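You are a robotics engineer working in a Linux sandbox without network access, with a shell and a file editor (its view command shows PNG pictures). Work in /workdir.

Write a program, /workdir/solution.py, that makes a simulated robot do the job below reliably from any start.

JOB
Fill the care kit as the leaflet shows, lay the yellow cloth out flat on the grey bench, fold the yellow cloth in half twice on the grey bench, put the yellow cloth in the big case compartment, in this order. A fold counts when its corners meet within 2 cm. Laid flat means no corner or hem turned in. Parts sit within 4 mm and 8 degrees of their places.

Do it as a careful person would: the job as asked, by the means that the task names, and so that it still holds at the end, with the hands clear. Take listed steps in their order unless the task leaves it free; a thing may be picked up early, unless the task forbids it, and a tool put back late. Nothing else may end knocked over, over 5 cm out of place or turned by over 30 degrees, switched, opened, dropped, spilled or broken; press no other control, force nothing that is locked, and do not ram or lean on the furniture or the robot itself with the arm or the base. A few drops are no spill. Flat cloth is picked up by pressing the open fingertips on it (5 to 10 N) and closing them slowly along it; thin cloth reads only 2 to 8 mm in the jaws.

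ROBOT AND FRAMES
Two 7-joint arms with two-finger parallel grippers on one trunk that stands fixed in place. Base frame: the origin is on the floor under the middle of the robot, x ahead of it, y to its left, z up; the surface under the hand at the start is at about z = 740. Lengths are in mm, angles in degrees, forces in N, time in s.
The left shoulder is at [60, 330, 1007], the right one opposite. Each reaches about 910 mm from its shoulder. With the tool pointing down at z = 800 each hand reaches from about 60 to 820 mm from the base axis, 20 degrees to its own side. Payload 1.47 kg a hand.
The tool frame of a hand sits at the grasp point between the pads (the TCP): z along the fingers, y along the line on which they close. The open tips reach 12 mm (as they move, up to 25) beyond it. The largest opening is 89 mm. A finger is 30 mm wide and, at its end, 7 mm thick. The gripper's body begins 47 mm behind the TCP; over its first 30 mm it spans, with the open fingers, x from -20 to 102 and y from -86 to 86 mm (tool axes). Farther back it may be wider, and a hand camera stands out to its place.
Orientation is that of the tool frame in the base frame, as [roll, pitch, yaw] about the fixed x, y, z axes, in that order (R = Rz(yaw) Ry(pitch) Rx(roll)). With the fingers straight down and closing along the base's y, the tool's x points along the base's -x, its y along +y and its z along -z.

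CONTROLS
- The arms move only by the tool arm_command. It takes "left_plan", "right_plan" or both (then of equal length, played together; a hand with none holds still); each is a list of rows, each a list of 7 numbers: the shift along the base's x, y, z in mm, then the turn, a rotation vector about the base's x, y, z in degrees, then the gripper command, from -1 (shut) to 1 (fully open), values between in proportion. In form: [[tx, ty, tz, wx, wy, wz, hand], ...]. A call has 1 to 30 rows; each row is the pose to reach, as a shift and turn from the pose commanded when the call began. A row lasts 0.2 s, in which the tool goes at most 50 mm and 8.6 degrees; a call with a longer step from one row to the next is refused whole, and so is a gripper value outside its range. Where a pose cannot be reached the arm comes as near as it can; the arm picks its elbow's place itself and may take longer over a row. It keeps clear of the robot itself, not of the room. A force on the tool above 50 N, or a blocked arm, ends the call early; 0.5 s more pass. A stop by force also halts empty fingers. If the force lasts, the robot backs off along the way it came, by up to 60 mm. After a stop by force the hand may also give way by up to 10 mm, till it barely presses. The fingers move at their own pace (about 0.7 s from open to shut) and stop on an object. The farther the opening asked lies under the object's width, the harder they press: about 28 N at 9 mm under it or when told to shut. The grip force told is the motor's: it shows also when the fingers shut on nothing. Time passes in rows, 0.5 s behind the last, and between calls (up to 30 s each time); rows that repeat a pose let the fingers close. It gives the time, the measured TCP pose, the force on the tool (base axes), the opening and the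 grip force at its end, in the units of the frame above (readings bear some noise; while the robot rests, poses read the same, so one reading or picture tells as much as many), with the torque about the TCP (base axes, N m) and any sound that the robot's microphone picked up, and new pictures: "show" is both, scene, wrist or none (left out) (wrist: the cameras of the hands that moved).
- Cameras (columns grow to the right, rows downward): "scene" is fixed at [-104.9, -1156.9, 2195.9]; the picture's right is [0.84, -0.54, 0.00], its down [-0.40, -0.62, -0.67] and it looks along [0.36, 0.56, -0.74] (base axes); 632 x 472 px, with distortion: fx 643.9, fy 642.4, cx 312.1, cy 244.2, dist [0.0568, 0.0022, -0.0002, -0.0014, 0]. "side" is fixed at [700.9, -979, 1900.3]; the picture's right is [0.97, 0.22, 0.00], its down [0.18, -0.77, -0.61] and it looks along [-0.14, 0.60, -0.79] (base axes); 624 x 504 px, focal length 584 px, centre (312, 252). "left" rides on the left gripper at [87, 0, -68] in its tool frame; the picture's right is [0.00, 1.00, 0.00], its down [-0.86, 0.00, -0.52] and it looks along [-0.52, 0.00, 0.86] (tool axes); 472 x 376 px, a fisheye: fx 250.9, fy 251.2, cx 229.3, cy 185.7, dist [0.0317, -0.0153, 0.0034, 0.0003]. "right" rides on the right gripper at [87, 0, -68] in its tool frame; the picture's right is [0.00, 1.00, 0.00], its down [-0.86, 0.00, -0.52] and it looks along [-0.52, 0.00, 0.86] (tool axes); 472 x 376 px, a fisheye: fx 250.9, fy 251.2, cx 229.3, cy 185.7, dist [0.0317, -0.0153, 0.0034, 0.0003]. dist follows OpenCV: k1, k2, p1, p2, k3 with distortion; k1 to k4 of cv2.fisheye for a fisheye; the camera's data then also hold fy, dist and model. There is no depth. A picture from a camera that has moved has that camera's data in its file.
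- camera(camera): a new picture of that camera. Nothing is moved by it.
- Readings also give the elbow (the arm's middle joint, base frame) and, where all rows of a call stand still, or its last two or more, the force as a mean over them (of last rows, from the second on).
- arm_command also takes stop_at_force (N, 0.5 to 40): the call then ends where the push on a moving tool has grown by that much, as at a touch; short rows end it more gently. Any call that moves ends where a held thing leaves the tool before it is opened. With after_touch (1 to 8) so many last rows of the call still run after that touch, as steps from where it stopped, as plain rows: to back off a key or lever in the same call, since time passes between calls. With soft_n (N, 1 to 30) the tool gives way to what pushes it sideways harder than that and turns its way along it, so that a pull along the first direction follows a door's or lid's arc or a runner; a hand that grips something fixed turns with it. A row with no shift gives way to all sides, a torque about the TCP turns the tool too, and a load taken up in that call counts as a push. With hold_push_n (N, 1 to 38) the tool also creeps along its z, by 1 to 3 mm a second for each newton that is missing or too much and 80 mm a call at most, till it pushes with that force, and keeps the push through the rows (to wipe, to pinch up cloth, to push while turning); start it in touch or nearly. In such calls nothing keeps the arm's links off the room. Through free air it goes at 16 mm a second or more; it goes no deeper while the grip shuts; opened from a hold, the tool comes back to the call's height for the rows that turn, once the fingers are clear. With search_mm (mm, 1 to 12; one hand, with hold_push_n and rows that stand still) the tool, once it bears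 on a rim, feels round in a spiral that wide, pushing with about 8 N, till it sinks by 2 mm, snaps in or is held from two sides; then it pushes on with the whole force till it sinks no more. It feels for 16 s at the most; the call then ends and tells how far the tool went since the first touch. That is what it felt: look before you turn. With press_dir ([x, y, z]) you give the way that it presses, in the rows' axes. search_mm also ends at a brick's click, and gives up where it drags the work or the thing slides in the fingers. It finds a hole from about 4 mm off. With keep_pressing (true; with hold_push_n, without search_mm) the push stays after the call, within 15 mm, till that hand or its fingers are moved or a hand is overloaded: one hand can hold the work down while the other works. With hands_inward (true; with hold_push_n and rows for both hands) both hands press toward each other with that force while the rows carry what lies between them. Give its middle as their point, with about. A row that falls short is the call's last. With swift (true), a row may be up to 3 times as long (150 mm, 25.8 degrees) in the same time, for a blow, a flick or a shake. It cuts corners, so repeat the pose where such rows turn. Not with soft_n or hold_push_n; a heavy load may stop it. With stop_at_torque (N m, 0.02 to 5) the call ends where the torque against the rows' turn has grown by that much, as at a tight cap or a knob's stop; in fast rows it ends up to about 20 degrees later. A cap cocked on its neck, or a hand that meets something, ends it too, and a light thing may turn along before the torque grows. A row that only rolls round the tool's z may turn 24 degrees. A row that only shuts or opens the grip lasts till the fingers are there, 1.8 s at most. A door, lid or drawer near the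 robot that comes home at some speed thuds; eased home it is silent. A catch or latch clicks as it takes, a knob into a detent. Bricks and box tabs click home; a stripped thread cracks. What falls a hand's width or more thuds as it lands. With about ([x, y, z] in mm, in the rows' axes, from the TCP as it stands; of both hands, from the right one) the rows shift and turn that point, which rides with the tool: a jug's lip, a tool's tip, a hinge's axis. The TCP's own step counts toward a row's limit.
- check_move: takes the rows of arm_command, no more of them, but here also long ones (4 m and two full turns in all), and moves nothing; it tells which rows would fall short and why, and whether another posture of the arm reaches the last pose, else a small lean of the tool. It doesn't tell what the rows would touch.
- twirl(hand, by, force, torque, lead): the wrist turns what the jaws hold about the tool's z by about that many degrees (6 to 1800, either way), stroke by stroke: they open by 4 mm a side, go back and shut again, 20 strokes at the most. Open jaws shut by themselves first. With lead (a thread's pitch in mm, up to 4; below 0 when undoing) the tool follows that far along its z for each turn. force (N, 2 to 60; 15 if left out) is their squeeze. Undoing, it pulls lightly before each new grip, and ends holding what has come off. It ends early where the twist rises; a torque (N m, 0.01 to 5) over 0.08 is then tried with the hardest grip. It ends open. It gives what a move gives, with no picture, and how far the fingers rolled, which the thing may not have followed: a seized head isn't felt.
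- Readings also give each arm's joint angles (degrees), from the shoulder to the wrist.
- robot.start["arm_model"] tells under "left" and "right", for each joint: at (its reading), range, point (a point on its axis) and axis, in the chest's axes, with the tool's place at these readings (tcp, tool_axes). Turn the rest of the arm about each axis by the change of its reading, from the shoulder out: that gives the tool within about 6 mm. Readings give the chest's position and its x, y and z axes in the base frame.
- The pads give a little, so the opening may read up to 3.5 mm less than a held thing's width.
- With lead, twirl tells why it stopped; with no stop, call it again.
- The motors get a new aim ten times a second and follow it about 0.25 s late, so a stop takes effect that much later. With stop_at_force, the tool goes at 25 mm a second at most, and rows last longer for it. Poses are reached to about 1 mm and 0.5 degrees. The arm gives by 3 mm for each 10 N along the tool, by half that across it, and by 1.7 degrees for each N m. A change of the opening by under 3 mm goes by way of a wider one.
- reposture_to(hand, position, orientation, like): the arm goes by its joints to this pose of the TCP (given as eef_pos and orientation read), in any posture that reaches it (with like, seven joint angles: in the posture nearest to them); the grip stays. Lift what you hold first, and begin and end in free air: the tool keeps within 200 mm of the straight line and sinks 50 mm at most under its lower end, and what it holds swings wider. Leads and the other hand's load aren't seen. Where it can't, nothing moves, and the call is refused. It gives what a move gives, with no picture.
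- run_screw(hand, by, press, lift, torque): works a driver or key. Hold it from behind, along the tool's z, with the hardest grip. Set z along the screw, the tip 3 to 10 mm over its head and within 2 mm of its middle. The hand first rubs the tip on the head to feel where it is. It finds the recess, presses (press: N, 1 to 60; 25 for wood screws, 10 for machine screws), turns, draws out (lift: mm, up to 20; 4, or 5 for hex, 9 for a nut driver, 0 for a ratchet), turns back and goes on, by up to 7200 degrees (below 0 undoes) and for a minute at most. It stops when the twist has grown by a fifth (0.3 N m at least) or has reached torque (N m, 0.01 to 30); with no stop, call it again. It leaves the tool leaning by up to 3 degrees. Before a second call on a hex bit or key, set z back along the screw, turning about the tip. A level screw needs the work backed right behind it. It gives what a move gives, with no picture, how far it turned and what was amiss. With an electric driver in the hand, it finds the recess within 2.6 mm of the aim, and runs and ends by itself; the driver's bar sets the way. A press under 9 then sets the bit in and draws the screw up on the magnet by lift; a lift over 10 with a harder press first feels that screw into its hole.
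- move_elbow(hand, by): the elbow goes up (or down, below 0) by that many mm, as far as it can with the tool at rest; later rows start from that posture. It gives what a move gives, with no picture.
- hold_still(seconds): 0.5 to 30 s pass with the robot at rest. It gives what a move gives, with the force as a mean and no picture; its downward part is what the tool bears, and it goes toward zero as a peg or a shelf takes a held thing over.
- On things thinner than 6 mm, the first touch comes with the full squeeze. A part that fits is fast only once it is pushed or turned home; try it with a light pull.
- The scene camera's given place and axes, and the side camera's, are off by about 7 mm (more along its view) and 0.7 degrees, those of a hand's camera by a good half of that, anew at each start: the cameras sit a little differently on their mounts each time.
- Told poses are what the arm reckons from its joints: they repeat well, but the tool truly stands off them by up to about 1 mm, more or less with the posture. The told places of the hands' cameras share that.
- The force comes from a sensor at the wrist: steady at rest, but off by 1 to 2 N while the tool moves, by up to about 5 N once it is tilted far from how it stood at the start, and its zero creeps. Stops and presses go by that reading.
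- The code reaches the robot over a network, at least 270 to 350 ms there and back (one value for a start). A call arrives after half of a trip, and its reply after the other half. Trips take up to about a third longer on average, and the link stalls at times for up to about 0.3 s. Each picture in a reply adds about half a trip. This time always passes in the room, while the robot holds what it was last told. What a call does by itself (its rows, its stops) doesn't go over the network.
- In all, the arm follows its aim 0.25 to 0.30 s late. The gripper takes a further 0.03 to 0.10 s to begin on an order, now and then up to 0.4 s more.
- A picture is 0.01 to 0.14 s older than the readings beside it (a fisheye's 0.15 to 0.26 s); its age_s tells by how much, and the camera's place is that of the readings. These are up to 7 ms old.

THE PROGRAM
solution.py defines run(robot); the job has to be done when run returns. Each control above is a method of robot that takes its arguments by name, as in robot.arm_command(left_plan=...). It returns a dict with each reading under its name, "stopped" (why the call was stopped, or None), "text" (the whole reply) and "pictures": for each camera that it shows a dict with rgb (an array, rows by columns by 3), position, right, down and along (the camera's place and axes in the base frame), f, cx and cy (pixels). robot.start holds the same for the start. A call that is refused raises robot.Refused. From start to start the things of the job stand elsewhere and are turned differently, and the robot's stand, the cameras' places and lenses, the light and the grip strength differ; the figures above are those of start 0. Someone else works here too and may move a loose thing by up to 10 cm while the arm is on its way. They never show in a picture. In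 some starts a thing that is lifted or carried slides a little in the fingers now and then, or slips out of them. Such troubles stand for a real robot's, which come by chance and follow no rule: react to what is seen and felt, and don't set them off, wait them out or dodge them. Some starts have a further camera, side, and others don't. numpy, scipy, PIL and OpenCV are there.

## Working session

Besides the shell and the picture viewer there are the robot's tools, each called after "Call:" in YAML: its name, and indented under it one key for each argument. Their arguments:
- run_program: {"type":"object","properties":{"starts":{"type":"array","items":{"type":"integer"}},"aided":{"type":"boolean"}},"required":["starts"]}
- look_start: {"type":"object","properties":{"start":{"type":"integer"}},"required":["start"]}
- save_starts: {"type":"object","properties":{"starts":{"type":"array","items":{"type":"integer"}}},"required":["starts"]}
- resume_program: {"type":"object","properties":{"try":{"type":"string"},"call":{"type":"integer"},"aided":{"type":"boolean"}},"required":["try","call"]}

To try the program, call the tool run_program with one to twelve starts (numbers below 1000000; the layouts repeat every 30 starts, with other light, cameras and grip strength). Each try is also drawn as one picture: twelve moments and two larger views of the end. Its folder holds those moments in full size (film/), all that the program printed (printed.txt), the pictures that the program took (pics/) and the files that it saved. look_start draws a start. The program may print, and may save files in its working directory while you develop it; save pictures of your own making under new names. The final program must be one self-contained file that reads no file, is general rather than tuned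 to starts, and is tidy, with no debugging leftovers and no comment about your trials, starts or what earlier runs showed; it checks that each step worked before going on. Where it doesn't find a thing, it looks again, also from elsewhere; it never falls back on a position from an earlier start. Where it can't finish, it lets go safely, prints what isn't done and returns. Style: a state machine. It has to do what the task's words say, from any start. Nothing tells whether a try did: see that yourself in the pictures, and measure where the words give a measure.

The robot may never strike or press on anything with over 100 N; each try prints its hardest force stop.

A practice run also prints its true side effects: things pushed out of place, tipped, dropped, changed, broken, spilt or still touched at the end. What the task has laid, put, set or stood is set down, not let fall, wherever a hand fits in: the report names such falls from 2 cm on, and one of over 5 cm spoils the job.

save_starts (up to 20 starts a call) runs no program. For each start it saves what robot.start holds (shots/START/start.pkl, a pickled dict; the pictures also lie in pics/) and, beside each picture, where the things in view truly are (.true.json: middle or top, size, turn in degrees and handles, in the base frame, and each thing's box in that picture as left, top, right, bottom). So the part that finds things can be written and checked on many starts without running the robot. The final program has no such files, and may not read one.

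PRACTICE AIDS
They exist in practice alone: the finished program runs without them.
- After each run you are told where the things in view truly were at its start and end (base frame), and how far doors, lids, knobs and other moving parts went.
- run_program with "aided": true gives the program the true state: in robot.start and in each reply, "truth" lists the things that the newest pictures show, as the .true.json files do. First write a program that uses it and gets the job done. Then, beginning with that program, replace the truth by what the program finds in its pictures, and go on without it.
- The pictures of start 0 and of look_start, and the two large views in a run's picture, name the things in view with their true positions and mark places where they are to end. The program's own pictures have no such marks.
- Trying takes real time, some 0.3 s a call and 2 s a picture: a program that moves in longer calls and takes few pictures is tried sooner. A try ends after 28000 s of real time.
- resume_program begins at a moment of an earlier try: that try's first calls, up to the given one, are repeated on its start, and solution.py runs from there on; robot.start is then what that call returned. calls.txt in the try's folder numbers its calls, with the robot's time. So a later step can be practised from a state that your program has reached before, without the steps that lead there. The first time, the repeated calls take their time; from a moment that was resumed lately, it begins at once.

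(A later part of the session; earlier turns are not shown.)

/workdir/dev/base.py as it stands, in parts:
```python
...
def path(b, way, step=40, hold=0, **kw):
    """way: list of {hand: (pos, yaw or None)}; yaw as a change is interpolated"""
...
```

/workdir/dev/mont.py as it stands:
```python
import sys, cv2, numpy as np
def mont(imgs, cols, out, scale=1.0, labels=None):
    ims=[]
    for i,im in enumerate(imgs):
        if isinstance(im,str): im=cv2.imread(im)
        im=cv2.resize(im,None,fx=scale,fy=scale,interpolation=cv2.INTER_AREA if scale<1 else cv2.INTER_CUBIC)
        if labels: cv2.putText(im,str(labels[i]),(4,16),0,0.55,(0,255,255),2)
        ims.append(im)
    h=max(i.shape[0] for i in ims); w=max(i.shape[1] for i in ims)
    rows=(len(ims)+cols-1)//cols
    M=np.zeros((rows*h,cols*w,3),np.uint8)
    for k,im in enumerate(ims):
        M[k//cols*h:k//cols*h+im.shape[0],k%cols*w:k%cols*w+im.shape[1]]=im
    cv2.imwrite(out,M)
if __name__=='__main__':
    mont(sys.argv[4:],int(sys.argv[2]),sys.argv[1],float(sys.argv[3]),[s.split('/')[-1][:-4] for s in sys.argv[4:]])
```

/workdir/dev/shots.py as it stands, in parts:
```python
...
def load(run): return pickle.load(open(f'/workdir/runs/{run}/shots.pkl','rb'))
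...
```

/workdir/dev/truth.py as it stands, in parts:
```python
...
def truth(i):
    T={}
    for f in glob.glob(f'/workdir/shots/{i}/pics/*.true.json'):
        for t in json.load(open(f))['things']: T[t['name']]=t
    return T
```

```bash
cd /workdir; cat dev/env.py dev/log.py dev/mock.py dev/sv.py dev/e20.py
```

```text
import sys, glob, os
sys.path.insert(0,'/workdir/dev')
for f in sorted(glob.glob('/workdir/src/*.py')): exec(compile(open(f).read(), f, 'exec'))
from sv import *
np.set_printoptions(precision=2, suppress=True, linewidth=200)
def view_of(s, cam):
    r = s['readings']; h = s['name']
    return View(s['pic'], cam, Pose(r[h + '_eef_pos'], Rotation.from_euler('xyz', r[h + '_orientation'], degrees=True).as_matrix()), r[h + '_width'])
def case_of(T):
    b = T['big case compartment']['top']; return level_pose(b[0], b[1] - 63, 782, 0)
def draw(im, px, col=(0, 255, 0), k=1):
    for p in np.reshape(px, (-1, 2)): cv2.circle(im, (int((p[0] + .5) * k * 16 - 8), int((p[1] + .5) * k * 16 - 8)), 10, col, -1, cv2.LINE_AA, 4)
def true_pose(t):
    return Pose(t['centre'], turn([0, 0, t['yaw']])) if t['tilt'] == 0 else None
def crop(v, c, half=48, n=300, pts=None):
    eye = v.pose().place; d = unit(c - eye); r = unit(np.cross(d, UP)); u = np.cross(r, d)
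    g = np.linspace(-half, half, n); P = c + g[None, :, None] * r - g[:, None, None] * u
    im = np.clip(sample(v.rgb, v.project(P)), 0, 255).astype(np.uint8)[:, :, ::-1].copy()
    if pts is not None:
        q = pts - eye; q = q * (norm(c - eye) / (q @ d))[:, None] + eye - c
        draw(im, (np.stack([q @ r, -q @ u], 1) + half) / (2 * half) * (n - 1))
    return im
def level(z): return lambda p: vec((p.place[2] - z) / 0.05, p.axes[:2, 2] / 0.0005)
def calibrated(i, tags=('c0', 'c1', 'c2', 'first', 'p0', 'p2')):
    S, T = survey(i); cam = Camera(); view_of(S['first'], cam); case = Case(); C = case_of(T)
    V = [view_of(S[t], cam) for t in tags]
    C, q = fit_to_edges(case, C, V, level(782), (14, 8), True); case.open_pockets = PARTS
    C, q = fit_to_edges(case, C, V, level(782), (4, 2, 2), True)
    return S, T, cam, C, q

IDS={0: [390.2, 37.1, 1080.1], 1: [446.7, 120.7, 1045.0], 2: [458.3, 64.5, 1003.2], 3: [436.1, 154.7, 1043.3], 4: [375.2, 111.3, 1082.3], 5: [443.9, 130.0, 1006.1], 6: [385.0, 71.3, 1082.6], 7: [427.5, 177.1, 1065.0], 8: [465.5, 258.7, 1006.6], 9: [376.8, 105.6, 1073.5], 10: [409.2, 216.1, 1054.6], 11: [409.6, 215.2, 1024.5], 12: [413.9, 205.7, 1073.8], 13: [453.0, 95.2, 1008.0], 14: [381.1, 91.6, 1056.9], 15: [445.9, 123.8, 1014.9], 16: [388.1, 52.9, 1072.0], 17: [447.7, 117.7, 1051.4], 18: [422.3, 190.7, 1086.5], 19: [415.1, 205.7, 1058.5], 20: [479.5, 235.7, 1010.5], 21: [437.2, 151.9, 1048.4], 22: [362.3, 147.7, 1094.4], 23: [375.9, 107.7, 1091.6], 24: [469.9, 138.4, 1002.6], 25: [416.9, 200.3, 1069.5], 26: [429.4, 174.6, 1070.9], 27: [390.4, 31.1, 1095.3], 28: [365.9, 139.4, 1097.1], 29: [451.9, 99.5, 1050.6]}

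import pickle, builtins
def which(robot): return min(IDS,key=lambda i: np.linalg.norm(np.subtract(IDS[i],robot.start['left_eef_pos'])))
LOG = open('log.txt', 'w'); TRUTH = {}; SHOTS = []
def log(*a): print(*a, file=LOG, flush=True)
def note(rep):
    for t in rep.get('truth') or []: TRUTH[t['name']] = t
    for name, p in (rep.get('pictures') or {}).items():
        SHOTS.append(dict(name=name, pic=p, truth=rep.get('truth'), readings={k: v for k, v in (rep if 'left_eef_pos' in rep else LAST[0]).items() if k not in ('pictures', 'truth')}))
LAST = [None]
class Spy:
    def __init__(s, robot):
        s._r = robot; s.start = robot.start; s.Refused = robot.Refused; s.n = 0; LAST[0] = robot.start; note(robot.start)
    def __getattr__(s, name):
        def f(**k):
            t = time.time(); s.n += 1
            try: rep = getattr(s._r, name)(**k)
            except s.Refused as e:
                log('  #', s.n, name, 'REFUSED', e); raise
            note(rep)
            hs = [h for h in HANDS if h + '_plan' in k or k.get('hand') == h]
            if 'left_eef_pos' in rep: LAST[0] = rep
            extra = [l for l in rep['text'].split('\n') if 'reach' in l or 'sound' in l or 'heard' in l or 'short' in l]
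            log(f"  #{s.n} [{rep.get('clock')} r{time.time()-t:.0f}] {name[:7]}", k.get('camera', ''), f'shot{len(SHOTS)-1}' if rep.get('pictures') else '', *[f"{h[0].upper()} {rep[h+'_eef_pos']} y{yaw_and_lean(Rotation.from_euler('xyz', rep[h+'_orientation'], degrees=True).as_matrix())[0]:.0f} j7 {rep[h+'_joint angles'][6]:.0f} w{rep[h+'_width']} F{rep[h+'_force']}" for h in hs if h + '_eef_pos' in rep], (rep['stopped'] or '')[:75], *extra)
            return rep
        return f
def dump(): pickle.dump(SHOTS, open('shots.pkl', 'wb'))
def ticket(name):
    import os
    for n in range(100):
        try: os.mkdir(f'/tmp/ticket_{name}_{n}'); return n
        except FileExistsError: pass
"""Kinematic stand-in: python3 dev/mock.py START  (runs solution.py with truth and dummy pictures)"""
import pickle, sys, os, numpy as np, json, glob
sys.path.insert(0, '/workdir/dev')
from truth import truth
G = {}; exec(open('/workdir/solution.py').read().replace("open('log.txt', 'w')", "open('/tmp/mock_log.txt', 'w')").replace("open('shots.pkl'", "open('/tmp/shots.pkl'"), G)
from scipy.spatial.transform import Rotation
class Mock:
    class Refused(Exception): pass
    def __init__(s, i):
        s.start = pickle.load(open(f'/workdir/shots/{i}/start.pkl', 'rb')); s.T = truth(i)
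        b = s.T['big case compartment']['top']; s.T['care kit case'] = dict(name='care kit case', centre=[b[0], b[1] - 63, 767], yaw=-90, tilt=0)
        s.start['truth'] = list(s.T.values()); s.r = {k: v for k, v in s.start.items() if k not in ('pictures', 'arm_model')}
        s.m = {h: G['ArmModel'](s.start, h) for h in G['HANDS']}; s.rows = 0
    def reply(s, show=(), text=''):
        return dict(s.r, stopped=None, text=text, pictures={h: s.start['pictures'][h] for h in show})
    def put(s, h, p, R, q):
        s.r[h + '_eef_pos'] = [round(float(x), 1) for x in p]; s.r[h + '_orientation'] = list(Rotation.from_matrix(R).as_euler('xyz', degrees=True)); s.r[h + '_joint angles'] = list(q)
    def arm_command(s, show=None, **k):
        text = ''; moved = []
        for h in G['HANDS']:
            if h + '_plan' not in k: continue
            moved.append(h); rows = np.array(k[h + '_plan']); s.rows += len(rows)
            assert 1 <= len(rows) <= 30 and np.linalg.norm(np.diff(np.vstack([np.zeros(7), rows])[:, :3], axis=0), axis=1).max() <= 50
            p0 = np.array(s.r[h + '_eef_pos']); R0 = Rotation.from_euler('xyz', s.r[h + '_orientation'], degrees=True).as_matrix()
            for row in rows:
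                p, R = p0 + row[:3], G['turn'](row[3:6]) @ R0
                q = s.m[h].solve(p, R, s.r[h + '_joint angles'], 1)
                if q is None: text += f'{h} hand out of reach {p.round()} {G["yaw_and_lean"](R)}'; break
                s.put(h, p, R, q); s.r[h + '_width'] = (row[6] + 1) * 44.4
        return s.reply(moved if show else (), text)
    def reposture_to(s, hand, position, orientation, like):
        s.put(hand, position, Rotation.from_euler('xyz', orientation, degrees=True).as_matrix(), like); return s.reply()
    def hold_still(s, seconds): return s.reply()
    def camera(s, camera): return s.reply([camera])
for i in map(int, sys.argv[1:]):
    G['LOG'] = open('/tmp/mock_log.txt', 'w'); G['TRUTH'].clear(); m = Mock(i); G['run'](m)
    print(i, m.rows, [l.strip()[:110] for l in open('/tmp/mock_log.txt') if 'TROUBLE' in l or ('SHOT' in l and 'True None' not in l)])
import pickle, numpy as np, sys
sys.path.insert(0,'/workdir/dev')
from mont import mont
SV=[0, 1, 3, 13, 17, 20, 21, 23, 25, 28, 6, 8]
def survey(i):
    S=pickle.load(open(f'/workdir/runs/034_start{i}/shots.pkl','rb')); T={}
    for s in S:
        for t in s['truth'] or []: T[t['name']]=t
    return {s['tag']:s for s in S if 'tag' in s}, T
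def bgr(s): return np.ascontiguousarray(np.asarray(s['pic']['rgb'])[:,:,::-1])
PARTS = ['wax tin', 'round sponge', 'oil bottle', 'saddle brush', 'grease tub', 'paint bottle']
def eye(a, hand, target, yaw, height, slant):
    """camera at that height over the target, its axis 'slant' degrees off the vertical, toward yaw"""
    R = down(yaw, toward(yaw) * (slant - 31))
    cam = vec(target) + vec(-toward(yaw) * height * np.tan(np.radians(slant - 8)), height)
    return cam - R @ [87, 0, -68], R
def work(robot):
    a = Arms(Spy(robot))
    def shot(hand, pose, tag):
        ok = a.model[hand].posture(*pose) is not None; st = 'skipped'
        if ok:
            st = a.move(**{hand: [pose]}, wait=1, show='wrist')
            if st: a.call('camera', camera=hand)
            SHOTS[-1]['tag'] = tag
        log('SHOT', tag, ok, st)
    a.go(left=[(vec(400, 330, 1050), None)])
    p, R = eye(a, 'right', (470, -360, 760), 90, 400, 20)
    a.reposture('right', p, R); a.call('hold_still', seconds=0.5); a.call('camera', camera='right'); SHOTS[-1]['tag'] = 'first'
    cx, cy = TRUTH['big case compartment']['top'][:2]; cy -= 63
    shot('right', eye(a, 'right', (cx, cy - 100, 782), 90, 190, 25), 'c0')
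    shot('right', eye(a, 'right', (cx, cy - 100, 782), 180, 190, 25), 'c1')
    shot('right', eye(a, 'right', (cx, cy - 100, 782), 270, 190, 25), 'c2')
    shot('right', eye(a, 'right', (cx + 200, cy + 110, 760), 290, 290, 30), 'p0')
    shot('right', eye(a, 'right', (cx + 200, cy - 110, 760), 290, 290, 30), 'p1')
    shot('right', eye(a, 'right', (cx + 200, cy - 110, 760), 70, 290, 30), 'p2')
    shot('right', eye(a, 'right', (cx + 200, cy + 110, 760), 70, 290, 30), 'p3')
    for k, yaw in enumerate((65, 295)):
        for name in PARTS:
            if name in TRUTH:
                c = np.array(TRUTH[name]['centre']); lean = vec(10, 0) * (c[0] > 680)
                shot('right', (vec(c[:2], 765) - down(yaw, lean)[:, 2] * (135 if k else 115), down(yaw, lean)), f'{name}:{k}')
    shot('right', (vec(cx + 100, cy - 200, 1000), down(270)), 'away')
    a.reposture('left', vec(450, 250, 1020), down(270))
    shot('left', eye(a, 'left', (cx, cy + 20, 782), 270, 230, 45), 'l0')
    shot('left', eye(a, 'left', (cx, cy + 60, 782), 230, 300, 40), 'l1')
    shot('left', eye(a, 'left', (520, 270, 750), 270, 330, 20), 'h0')
    shot('left', eye(a, 'left', (520, 270, 750), 90, 330, 20), 'h1')
```

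```bash
cd /workdir; cat dev/c.py dev/e16.py dev/e17.py dev/e19.py; ls runs | tail -30
```

```text
def corners(): return np.array(TRUTH['yellow cloth']['own_corners'], float)
def report(tag):
    t = TRUTH['yellow cloth']; c = corners()
    log('CLOTH', tag, c.astype(int).tolist(), t['lies_open'], t['top_z'])
    return c
def gaps(tag):
    c = corners(); log('GAP', tag, {f'{i}{j}': int(norm(c[i] - c[j])) for i, j in ((0, 3), (1, 2), (0, 1), (2, 3), (0, 2), (1, 3))})
SIDE = {'left': 1, 'right': -1}
def line(a):
    d = (a.place('left') - a.place('right'))[:2]
    return (a.place('left') + a.place('right')) / 2, bearing(d), norm(d) / 2
def apart(a, ctr, z=930):
    m, b, half = line(a)
    a.go(**{h: [(vec(a.place(h)[:2], max(a.place(h)[2], 850)), None), (vec(m[:2] + s * toward(b) * max(half, 140), max(a.place(h)[2], 880)), None), (vec(ctr[0], ctr[1] + 175 * s, z), None)] for h, s in SIDE.items()})
def look(a, ctr, tag):
    apart(a, ctr)
    a.asked['left'] = 88.8
    a.go(left=[(vec(ctr[0], ctr[1] + 60, 1020), down(-90))], right=[(vec(ctr[0], ctr[1] - 300, 980), None)], wait=1)
    a.call('camera', camera='left')
    return report(tag)
def approach(a, spots, w, thick):
    """spots: hand -> (tip place xy, tool axes)"""
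    for h in spots: a.asked[h] = w
    m = np.mean([p for p, R in spots.values()], axis=0)
    if len(spots) == 2:
        a.go(**{h: [(vec(m[0], m[1] + 175 * SIDE[h], 900), None), (vec(m[0], m[1] + 175 * SIDE[h], 900), R), (vec(m + unit(p - m) * max(130, norm(p - m)), 880), None)] for h, (p, R) in spots.items()})
    tcp = {h: vec(p, 740 + thick + 1.5) - R[:, 2] * tip_reach(w) for h, (p, R) in spots.items()}
    a.go(**{h: [(tcp[h] + [0, 0, 80], R), (tcp[h] + [0, 0, 22], None)] for h, (p, R) in spots.items()})
    a.go(step=11, **{h: [(tcp[h], None)] for h in spots})
def press(a, hands, push, w_end, shift=(0, 0), per=6, lead=4, **k):
    plans = {}
    for h in hands:
        w0 = a.asked[h] if a.asked[h] > 0 else a.opening(h); n = max(1, int(abs(w_end - w0) / per))
        d = shift[h] if isinstance(shift, dict) else shift
        plans[h + '_plan'] = [[0] * 6 + [a.grip_value(h)]] * lead + [[float(d[0] * f), float(d[1] * f), 0, 0, 0, 0, 2 * (w0 + (w_end - w0) * f) / 88.8 - 1] for f in [*np.arange(1, n + 1) / n, 1]]
        a.asked[h] = w_end
    n = max(map(len, plans.values()))
    a.call('arm_command', hold_push_n=push, **{h: p + p[-1:] * (n - len(p)) for h, p in plans.items()}, **k)
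def lift(a, hands, by=22, **k):
    a.move(step=10, **k, **{h: [(a.place(h) + [0, 0, by], None)] for h in hands})
    log('WIDTH', [a.opening(h) for h in hands])
    return all(a.opening(h) > 0.9 for h in hands)
def pinch(a, spots, w=40, push=7, thick=1, shift=(0, 0)):
    approach(a, spots, w, thick)
    press(a, spots, push, 0, shift, per=8 if thick == 1 else 6)
    return lift(a, spots)
def carry(a, way, half, b, yaws, out=0, **k):
    """way: list of (middle of the fingertips, lean vector)"""
    legs = {}
    for h, s in SIDE.items():
        legs[h] = []
        for m, lean in way:
            R = down(yaws[h], vec(lean) - s * toward(b) * (out if h == 'left' else 0))
            legs[h].append((vec(m) + vec(toward(b), 0) * half * s - 25 * R[:, 2], R))
    a.go(**legs, **k)
def lay(a, L, end, u, tilt, thick, floor=740, clear=20, drag=25, stretch=False, yaws=None, out=0, show=None, lean0=0):
    m, b, half = line(a); b2 = b + wrap(bearing(u) + 90 - b, 180)
    yaws = yaws or {h: yaw_and_lean(a.tool(h))[0] + b2 - b for h in HANDS}
    top = floor + L; s = end - u * (L + drag); z = -u * tilt * lean0
    a.go(step=25, **{h: [(vec(a.place(h)[:2], top + 25 + clear if L < 200 else 880), None)] for h in HANDS})
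    if stretch: half = min(half, 115)
    carry(a, [(vec(s - u * 15, top + clear), z)], half, b2, yaws, step=30, wait=2, out=out, **({'show': show} if show else {}))
    if show: log('HANG', (np.mean([a.place(h)[2] for h in HANDS]) - 25 - corners()[:, 2]).astype(int).tolist())
    if stretch:
        a.move(step=4, stop_at_force=1.5, **{h: [(a.place(h) + vec(toward(b2), 0) * sd * (165 - half), None)] for h, sd in SIDE.items()})
        half = line(a)[2] - 3; log('SPAN', 2 * half)
    carry(a, [(vec(s - u * 15, top + 8), z), (vec(s, top - 12), z), (vec(s + u * (L - 25), floor + 25), -u * tilt * 0.8), (vec(end, floor + 2 + 1.5 * thick + tilt / 12), -u * tilt)], half, b2, yaws, step=18 if L < 200 else 28, wait=1, out=out)
def let_go(a, w=16, hands=HANDS):
    a.set_fingers({h: w for h in hands}, steps=1)
    a.go(step=12, **{h: [(a.place(h) - 40 * a.tool(h)[:, 2], None)] for h in hands})
def unpinch(a, w, shift, hands=HANDS, push=4):
    press(a, hands, push, w, shift, per=9)
    a.move(step=12, **{h: [(a.place(h) + [0, 0, 40], None)] for h in hands})
def run(robot):
    try: work(robot)
    except Trouble as t: log('TROUBLE', t)
    finally: dump()
def corner_spot(c, k, inset=24):
    d = unit(c[k][:2] - np.array(TRUTH['yellow cloth']['centre'][:2]))
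    return c[k][:2] - inset * d, bearing(d)
def smooth(a, c, kl, kr, u, extra, variant):
    """drag corners kl, kr along u to where a flat square has them"""
    c = c[:, :2]; others = [k for k in range(4) if k not in (kl, kr)]
    v = vec(0, 1); base = max(c[k] @ u for k in others) + 312 + extra
    base = max(base, max(c[kl] @ u, c[kr] @ u) + 8)
    mid = (c[kl] + c[kr]) @ v / 2
    spots, shift = {}, {}
    for h, k in (('left', kl), ('right', kr)):
        d = unit(u + SIDE[h] * v); shift[h] = u * base + v * (mid + SIDE[h] * 158) - c[k]
        spots[h] = (c[k] - d * (17 if variant == 0 else 25), down(bearing(d) + (180 if u[0] > 0 else 0)))
    w0, w1 = (0, 0) if variant == 0 else (24, 50)
    approach(a, spots, w0, 1)
    n = int(max(norm(s) for s in shift.values()) / 6) + 2
    plans = {h + '_plan': [[0] * 6 + [a.grip_value(h)]] * 4 + [[float(shift[h][0] * f), float(shift[h][1] * f), 0, 0, 0, 0, 2 * (w0 + (w1 - w0) * f) / 88.8 - 1] for f in [*np.arange(1, min(n, 24) + 1) / min(n, 24), 1]] for h in HANDS}
    for h in HANDS: a.asked[h] = w1
    a.call('arm_command', hold_push_n=3, **plans)
    a.move(step=12, **{h: [(a.place(h) + [0, 0, 40], None)] for h in HANDS})
STARTS = [1, 3, 4, 5, 6, 12, 16, 19, 20, 9, 24, 15]
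def outline(u, v):
    """extent of the outline along u and v: (lo_u, hi_u, lo_v, hi_v)"""
    q = np.array(TRUTH['yellow cloth']['corners'])[:, :2]; pu, pv = np.sort(q @ u), np.sort(q @ v)
    return pu[:2].mean(), pu[2:].mean(), pv[:2].mean(), pv[2:].mean()
def hang(tag, a):
    log('HANG', tag, (a.place('left')[2] - 25 - corners()[:, 2]).astype(int).tolist())
def to_strip(a, X, Y, idx):
    ex, ey = vec(1, 0), vec(0, 1)
    c = corners()
    for attempt in range(3):
        p, y = corner_spot(c, 3)
        if pinch(a, {'left': (p, down(y))}):
            goal = p + np.clip(vec(X + 40, Y - 60) - p, [-100, -260], [50, -70])
            a.go(step=25, left=[(vec(goal, 775), None), (vec(goal, 768), None)])
            let_go(a, 30, ['left']); c = look(a, (X + 60, Y + 60), 'fetched'); break
        let_go(a, 30, ['left']); c = look(a, (X + 60, Y + 60), 'missed')
    for attempt in range(3):
        pl, yl = corner_spot(c, 2, 22); pr, yr = corner_spot(c, 3, 22)
        if pinch(a, {'left': (pl, down(yl + 180)), 'right': (pr, down(yr + 180))}, w=38): break
        a.go(**{h: [(vec(a.place(h)[:2], 769), None)] for h in HANDS}); let_go(a, 30); c = look(a, (X + 60, Y + 60), 'missed')
    lay(a, 282, vec(X + 120, Y), ex, 0, 1, stretch=True, yaws={'left': 225, 'right': 135})
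    unpinch(a, 50, (0, 0))
    c = look(a, (X, Y), 'flat1')
    if TRUTH['yellow cloth']['lies_open'] < 0.78: raise Trouble('not flat')
    for attempt in range(2):
        smooth(a, c, 2, 3, ex, 3, 1); c = look(a, (X, Y), 'A')
        if TRUTH['yellow cloth']['lies_open'] > 0.975: break
        smooth(a, c, 1, 0, -ex, 3, 1); c = look(a, (X, Y), 'B')
        if TRUTH['yellow cloth']['lies_open'] > 0.96: break
    c = c[:, :2]; v = unit(c[1] + c[2] - c[0] - c[3]); b = bearing(v); w = [40, 26, 52][idx % 3]; log('VARIANT f1', w)
    pinch(a, {'left': ((c[1] + c[2]) / 2 - 18 * v, down(b + 180)), 'right': ((c[0] + c[3]) / 2 + 18 * v, down(b))}, w=w, push=5)
    lay(a, 150 - w / 3, vec(X + 60, Y), ex, 25, 1); let_go(a)
    c = look(a, (X, Y), 'fold1'); gaps('fold1')
    return c
def work(robot):
    a = Arms(Spy(robot)); me = which(robot); idx = STARTS.index(me)
    cx, cy = TRUTH['care kit case']['centre'][:2]
    X, Y = max(cx + 45, 420), cy + 420; ex, ey = vec(1, 0), vec(0, 1)
    a.reposture('right', vec(cx + 60, cy + 50, 1000), down(-60))
    c = to_strip(a, X, Y, idx)
    w, push, pre = [(52, 3, 0), (56, 3, 0), (48, 3, 0), (52, 6, 0), (52, 3, (54, 30)), (66, 3, (52, 26))][idx // 2]; log('VARIANT f2', w, push, pre)
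    c = c[:, :2]; v = unit(c[1] + c[2] - c[0] - c[3]); n = vec(v[1], -v[0]); e = c.mean(0); b = bearing(n)
    spots = {'left': (e + n * 142, down(b + 180)), 'right': (e + n * 16, down(b))}
    if pre:
        approach(a, spots, pre[0], 2); press(a, HANDS, 3, pre[1]); lift(a, HANDS, 30); a.set_fingers({h: w for h in HANDS})
        a.go(step=11, **{h: [(vec(a.place(h)[:2], 740 + tip_reach(w) + 3.5), None)] for h in HANDS})
        press(a, HANDS, push, 0); lift(a, HANDS)
    else: pinch(a, spots, w, push, 2)
    L = 160 - w / 2 - ((pre[0] - pre[1]) / 2 if pre else 0)
    lay(a, L, vec(X - 18, Y - 40), -ey, 25, 2, show='wrist'); let_go(a, 20)
    c = look(a, (X, Y), 'fold2'); gaps('fold2')
    for k in range(3):
        mode, d, push = [('edge', 18, 5), ('on', 52, 3), ('edge', 28, 5), ('on', 40, 3), ('edge', 40, 10), ('edge', 28, 12)][(idx + 2 * k + idx // 6) % 6]; log('VARIANT c', mode, d, push)
        x0, x1, y0, y1 = outline(ex, ey); ym = (y0 + y1) / 2
        if mode == 'edge': w = d + 14; x = x1 - d + w / 2; shift = -ex * w / 2; lean = 4; L = 156 - d; keep = d * 0.7
        else: w = d; x = x1 - 8 - w / 2; shift = (0, 0); lean = 0; L = 156 - 8 - w; keep = 8 + w * 0.8
        pinch(a, {'left': (vec(x, ym + 63), down(270, -ex * lean)), 'right': (vec(x, ym - 63), down(90, -ex * lean))}, w, push, 4, shift=shift)
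        if k < 2: lay(a, L + 8, vec(X + 60 - keep, Y), ex, 25, 4, show='wrist')
        else: lay(a, L + 8, vec(cx + 78 - keep, cy + 63), ex, 20, 4, floor=757, clear=45, drag=10, out=10 if cx > 400 else 0, show='wrist')
        let_go(a, 24)
        if k < 2: look(a, (X, Y), 'again')
        else: apart(a, (cx, cy + 130)); a.go(right=[(vec(cx, cy + 23, 950), None)], show='wrist'); report('case')
        gaps('c')
def outline(u, v):
    q = np.array(TRUTH['yellow cloth']['corners'])[:, :2]; pu, pv = np.sort(q @ u), np.sort(q @ v)
    return pu[:2].mean(), pu[2:].mean(), pv[:2].mean(), pv[2:].mean()
def work(robot):
    a = Arms(Spy(robot)); a.call('camera', camera='left'); t = ticket('e17')
    cx, cy = 393, -350; ex, ey = vec(1, 0), vec(0, 1); report('before'); gaps('before')
    x0, x1, y0, y1 = outline(ex, ey); log('OUTLINE', x0, x1, y0, y1); xm = (x0 + x1) / 2
    a.go(left=[(vec(cx + 60, cy + 520, 1020), None)])
    if t == 0:
        a.asked['right'] = 60
        a.go(right=[(vec(x0 - 50, y0, 900), down(0)), (vec(x0 - 45, y0 + 5, 790), down(0))], wait=2, show='wrist')
        a.go(right=[(vec(x0 - 50, y0, 900), down(0))])
    tilt, w, depth = [(35, 36, 6), (20, 44, 2), (45, 36, 10)][t]; log('VARIANT', tilt, w, depth)
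    R = down(180, ey * tilt); across = R[:, 1] * np.sign(R[2, 1])
    a.asked['right'] = w
    def tcp(edge, w): return edge + across * w / 2 - R[:, 2] * tip_reach(w)
    low = vec(xm, y0 + depth, 740 + 7 * np.sin(np.radians(tilt)) + 1)
    a.go(right=[(tcp(low, w) + [0, -25, 90], R), (tcp(low, w) + [0, -25, 15], None)])
    a.go(step=8, wait=1, show='wrist', right=[(tcp(low, w) + [0, -20, 0], None), (tcp(low, w), None)])
    a.set_fingers({'right': 0}, steps=5, show='wrist'); log('WIDTH', a.opening('right'))
    p = a.place('right') + 25 * R[:, 2]
    def go(*tips, **k): a.go(step=12, right=[(vec(q) - 25 * R[:, 2], None) for q in tips], **k)
    go((cx, cy + 270, 765), wait=1, show='both'); report('near'); gaps('near')
    go((cx, cy + 200, 815), (cx, cy + 150, 822), wait=1, show='both'); report('rim')
    go((cx, cy + 60, 810), wait=1, show='both'); report('over')
    go((cx, cy - 8, 800), (cx, cy - 12, 772), wait=1, show='both'); report('in')
    let_go(a, 24, ['right'])
    a.go(right=[(vec(cx, cy + 23, 950), down(90))], wait=1, show='wrist'); report('case'); gaps('case')
def work(robot):
    a = Arms(Spy(robot)); a.call('camera', camera='left'); t = ticket('e19'); log('VARIANT', t)
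    c = corners()[:, :2]; v = unit(c[2] + c[3] - c[0] - c[1]); n = vec(v[1], -v[0]); e = (c[0] + c[3]) / 2; b = bearing(-n)
    right = (e + n * 143, down(b))
    def corner_spot(inset, lean):
        R = down(b + 180, n * lean)
        return (e + n * (inset + 15 * np.cos(np.radians(lean))), R), 15 * np.sin(np.radians(lean))
    def both(left, raised, w=40):
        approach(a, {'left': left, 'right': right}, w, 2 + raised)
        a.go(step=11, right=[(vec(a.place('right')[:2], 740 + tip_reach(w) + 3.5), None)], show='wrist')
        press(a, HANDS, 5, 0, per=6, show='wrist'); lift(a, HANDS, 30, show='wrist')
    if t in (0, 3):
        back = 24 if t == 0 else 14
        pinch(a, {'left': (e + n * 18, down(b + 180))}, 38, 5, 2)
        p = a.place('left')
        a.go(step=8, left=[(vec(p[:2] + n * back, 778), None), (vec(p[:2] + n * back, 768.5), None)])
        unpinch(a, 42, (0, 0), ['left']); apart(a, (420, 120))
        both(*(((e + n * 0, down(b + 180)), 0) if t == 0 else corner_spot(5, 12)))
    elif t == 1:
        both(*corner_spot(3, 15))
    elif t == 2:
        spots = {'left': (e + n * 16, down(b + 180)), 'right': right}
        approach(a, spots, 56, 2); press(a, HANDS, 3, 30, show='wrist'); lift(a, HANDS, 30); a.set_fingers({h: 22 for h in HANDS})
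        a.go(step=8, show='wrist', **{h: [(vec(a.place(h)[:2], 740 + tip_reach(22) + 3.5), None)] for h in HANDS})
        press(a, HANDS, 4, 0); lift(a, HANDS, 30, show='wrist')
    tips = {h: a.place(h) + 25 * a.tool(h)[:, 2] for h in HANDS}
    a.go(**{h: [(tips[h] + [0, 0, 45], down(b + 180 if h == 'left' else b))] for h in HANDS})
    lay(a, 141, e + n * 76 + v * 65, v, 30, 2, drag=40, show='wrist'); let_go(a, 20)
    look(a, (420, 120), 'fold2'); gaps('fold2')
027_start9
028_start3
029_start3
030_start3
031_start3
032_start3
033_start0
033_start1
033_start13
033_start17
033_start20
033_start21
033_start23
033_start25
033_start28
033_start3
033_start6
033_start8
034_start0
034_start1
034_start13
034_start17
034_start20
034_start21
034_start23
034_start25
034_start28
034_start3
034_start6
034_start8
```

View /workdir/start0/pics/000_side.png

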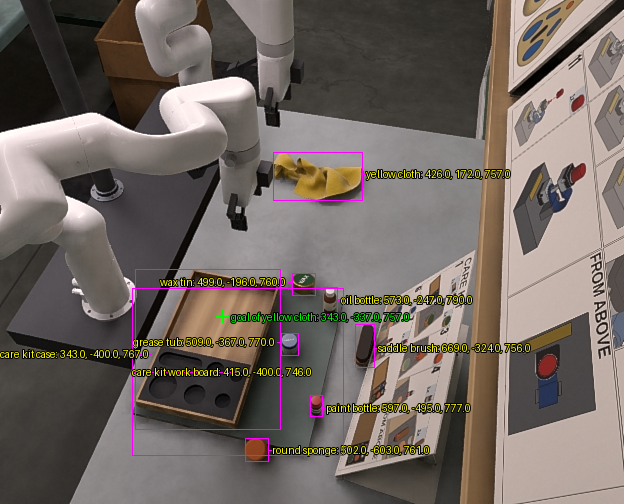

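```bash
cd /workdir; head -24 runs/034_start0/log.txt | cut -c1-170; cat dev/truth.py; python3 -c "
import sys; sys.path.insert(0,'dev')
from truth import truth
T=truth(1); print(T['oil bottle']); print(T['saddle brush']); print(T['yellow cloth'])
import pickle; s=pickle.load(open('shots/1/start.pkl','rb')); print(s['arm_model']['right']['range'])"
```

```text
  #1 [2.4 r4] arm_com   L [399.4, 330.1, 1049.2] y0 j7 -172 w88.8 F[-0.3, 0.1, 0.1] 
  #2 [8.1 r11] repostu   R [470.1, -373.0, 1076.6] y90 j7 93 w88.8 F[-0.2, 0.0, 0.1] 
  #3 [9.4 r4] hold_st   
  #4 [None r3] camera right shot4 
  #5 [12.4 r6] arm_com  shot5 R [342.9, -478.3, 895.3] y90 j7 79 w88.8 F[0.2, 0.1, 0.2] 
SHOT c0 True None
  #6 [16.3 r8] arm_com  shot6 R [321.2, -500.1, 895.2] y-180 j7 -12 w88.8 F[-0.2, 0.0, -0.1] 
SHOT c1 True None
  #7 [20.3 r7] arm_com  shot7 R [343.5, -520.8, 895.4] y-90 j7 -94 w88.8 F[-0.1, -0.2, 0.4] 
SHOT c2 True None
  #8 [23.4 r6] arm_com  shot8 R [532.3, -259.8, 980.5] y-70 j7 -109 w88.8 F[-0.1, 0.0, -0.1] 
SHOT p0 True None
  #9 [25.7 r6] arm_com  shot9 R [532.0, -481.8, 980.5] y-70 j7 -141 w88.8 F[-0.1, 0.0, 0.3] 
SHOT p1 True None
  #10 [30.8 r10] arm_com  shot10 R [533.0, -522.9, 980.5] y133 j7 -8 w88.8 F[0.1, 0.1, 0.3] 
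  #11 [33.8 r8] arm_com  shot11 R [531.2, -539.7, 980.3] y70 j7 49 w88.8 F[0.2, 0.1, -0.2] 
SHOT p2 True None
  #12 [36.2 r6] arm_com  shot12 R [532.6, -319.0, 981.0] y70 j7 68 w88.8 F[0.1, 0.3, 0.3] 
SHOT p3 True None
  #13 [38.4 r5] arm_com  shot13 R [499.0, -196.2, 879.5] y65 j7 84 w88.8 F[-0.3, 0.1, 0.0] 
SHOT wax tin:0 True None
  #14 [41.8 r7] arm_com  shot14 R [502.2, -603.2, 880.4] y65 j7 42 w88.8 F[0.0, 0.1, -0.4] 
SHOT round sponge:0 True None
  #15 [45.0 r6] arm_com  shot15 R [572.6, -246.6, 880.0] y65 j7 82 w88.8 F[-0.3, 0.2, 0.3] 
import json,glob,os
def truth(i):
    T={}
    for f in glob.glob(f'/workdir/shots/{i}/pics/*.true.json'):
        for t in json.load(open(f))['things']: T[t['name']]=t
    return T
{'name': 'oil bottle', 'centre': [732.0, -401.0, 773.0], 'size': [30.0, 30.0, 76.0], 'yaw': 121.0, 'tilt': 56, 'foot_top_z': [734.0, 812.0], 'box': [16, 228, 31, 262]}
{'name': 'saddle brush', 'centre': [673.0, -247.0, 768.0], 'size': [94.0, 30.0, 33.0], 'yaw': 124.0, 'tilt': 0, 'foot_top_z': [752.0, 785.0], 'box': [44, 213, 76, 247]}
{'name': 'yellow cloth', 'centre': [558.0, 264.0, 755.0], 'corners': [[431.0, 209.0, 755.0], [452.0, 201.0, 741.0], [701.0, 314.0, 741.0], [669.0, 381.0, 741.0]], 'top_z': 795.0, 'own_corners': [[452.0, 201.0, 741.0], [540.0, 260.0, 741.0], [669.0, 381.0, 741.0], [609.0, 181.0, 741.0]], 'lies_open': 0.27, 'box': [264, 97, 356, 241]}
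[[-175.0, 175.0], [-116.0, 118.0], [-175.0, 175.0], [-3.0, 181.0], [-175.0, 175.0], [-95.0, 178.0], [-175.0, 175.0]]
```

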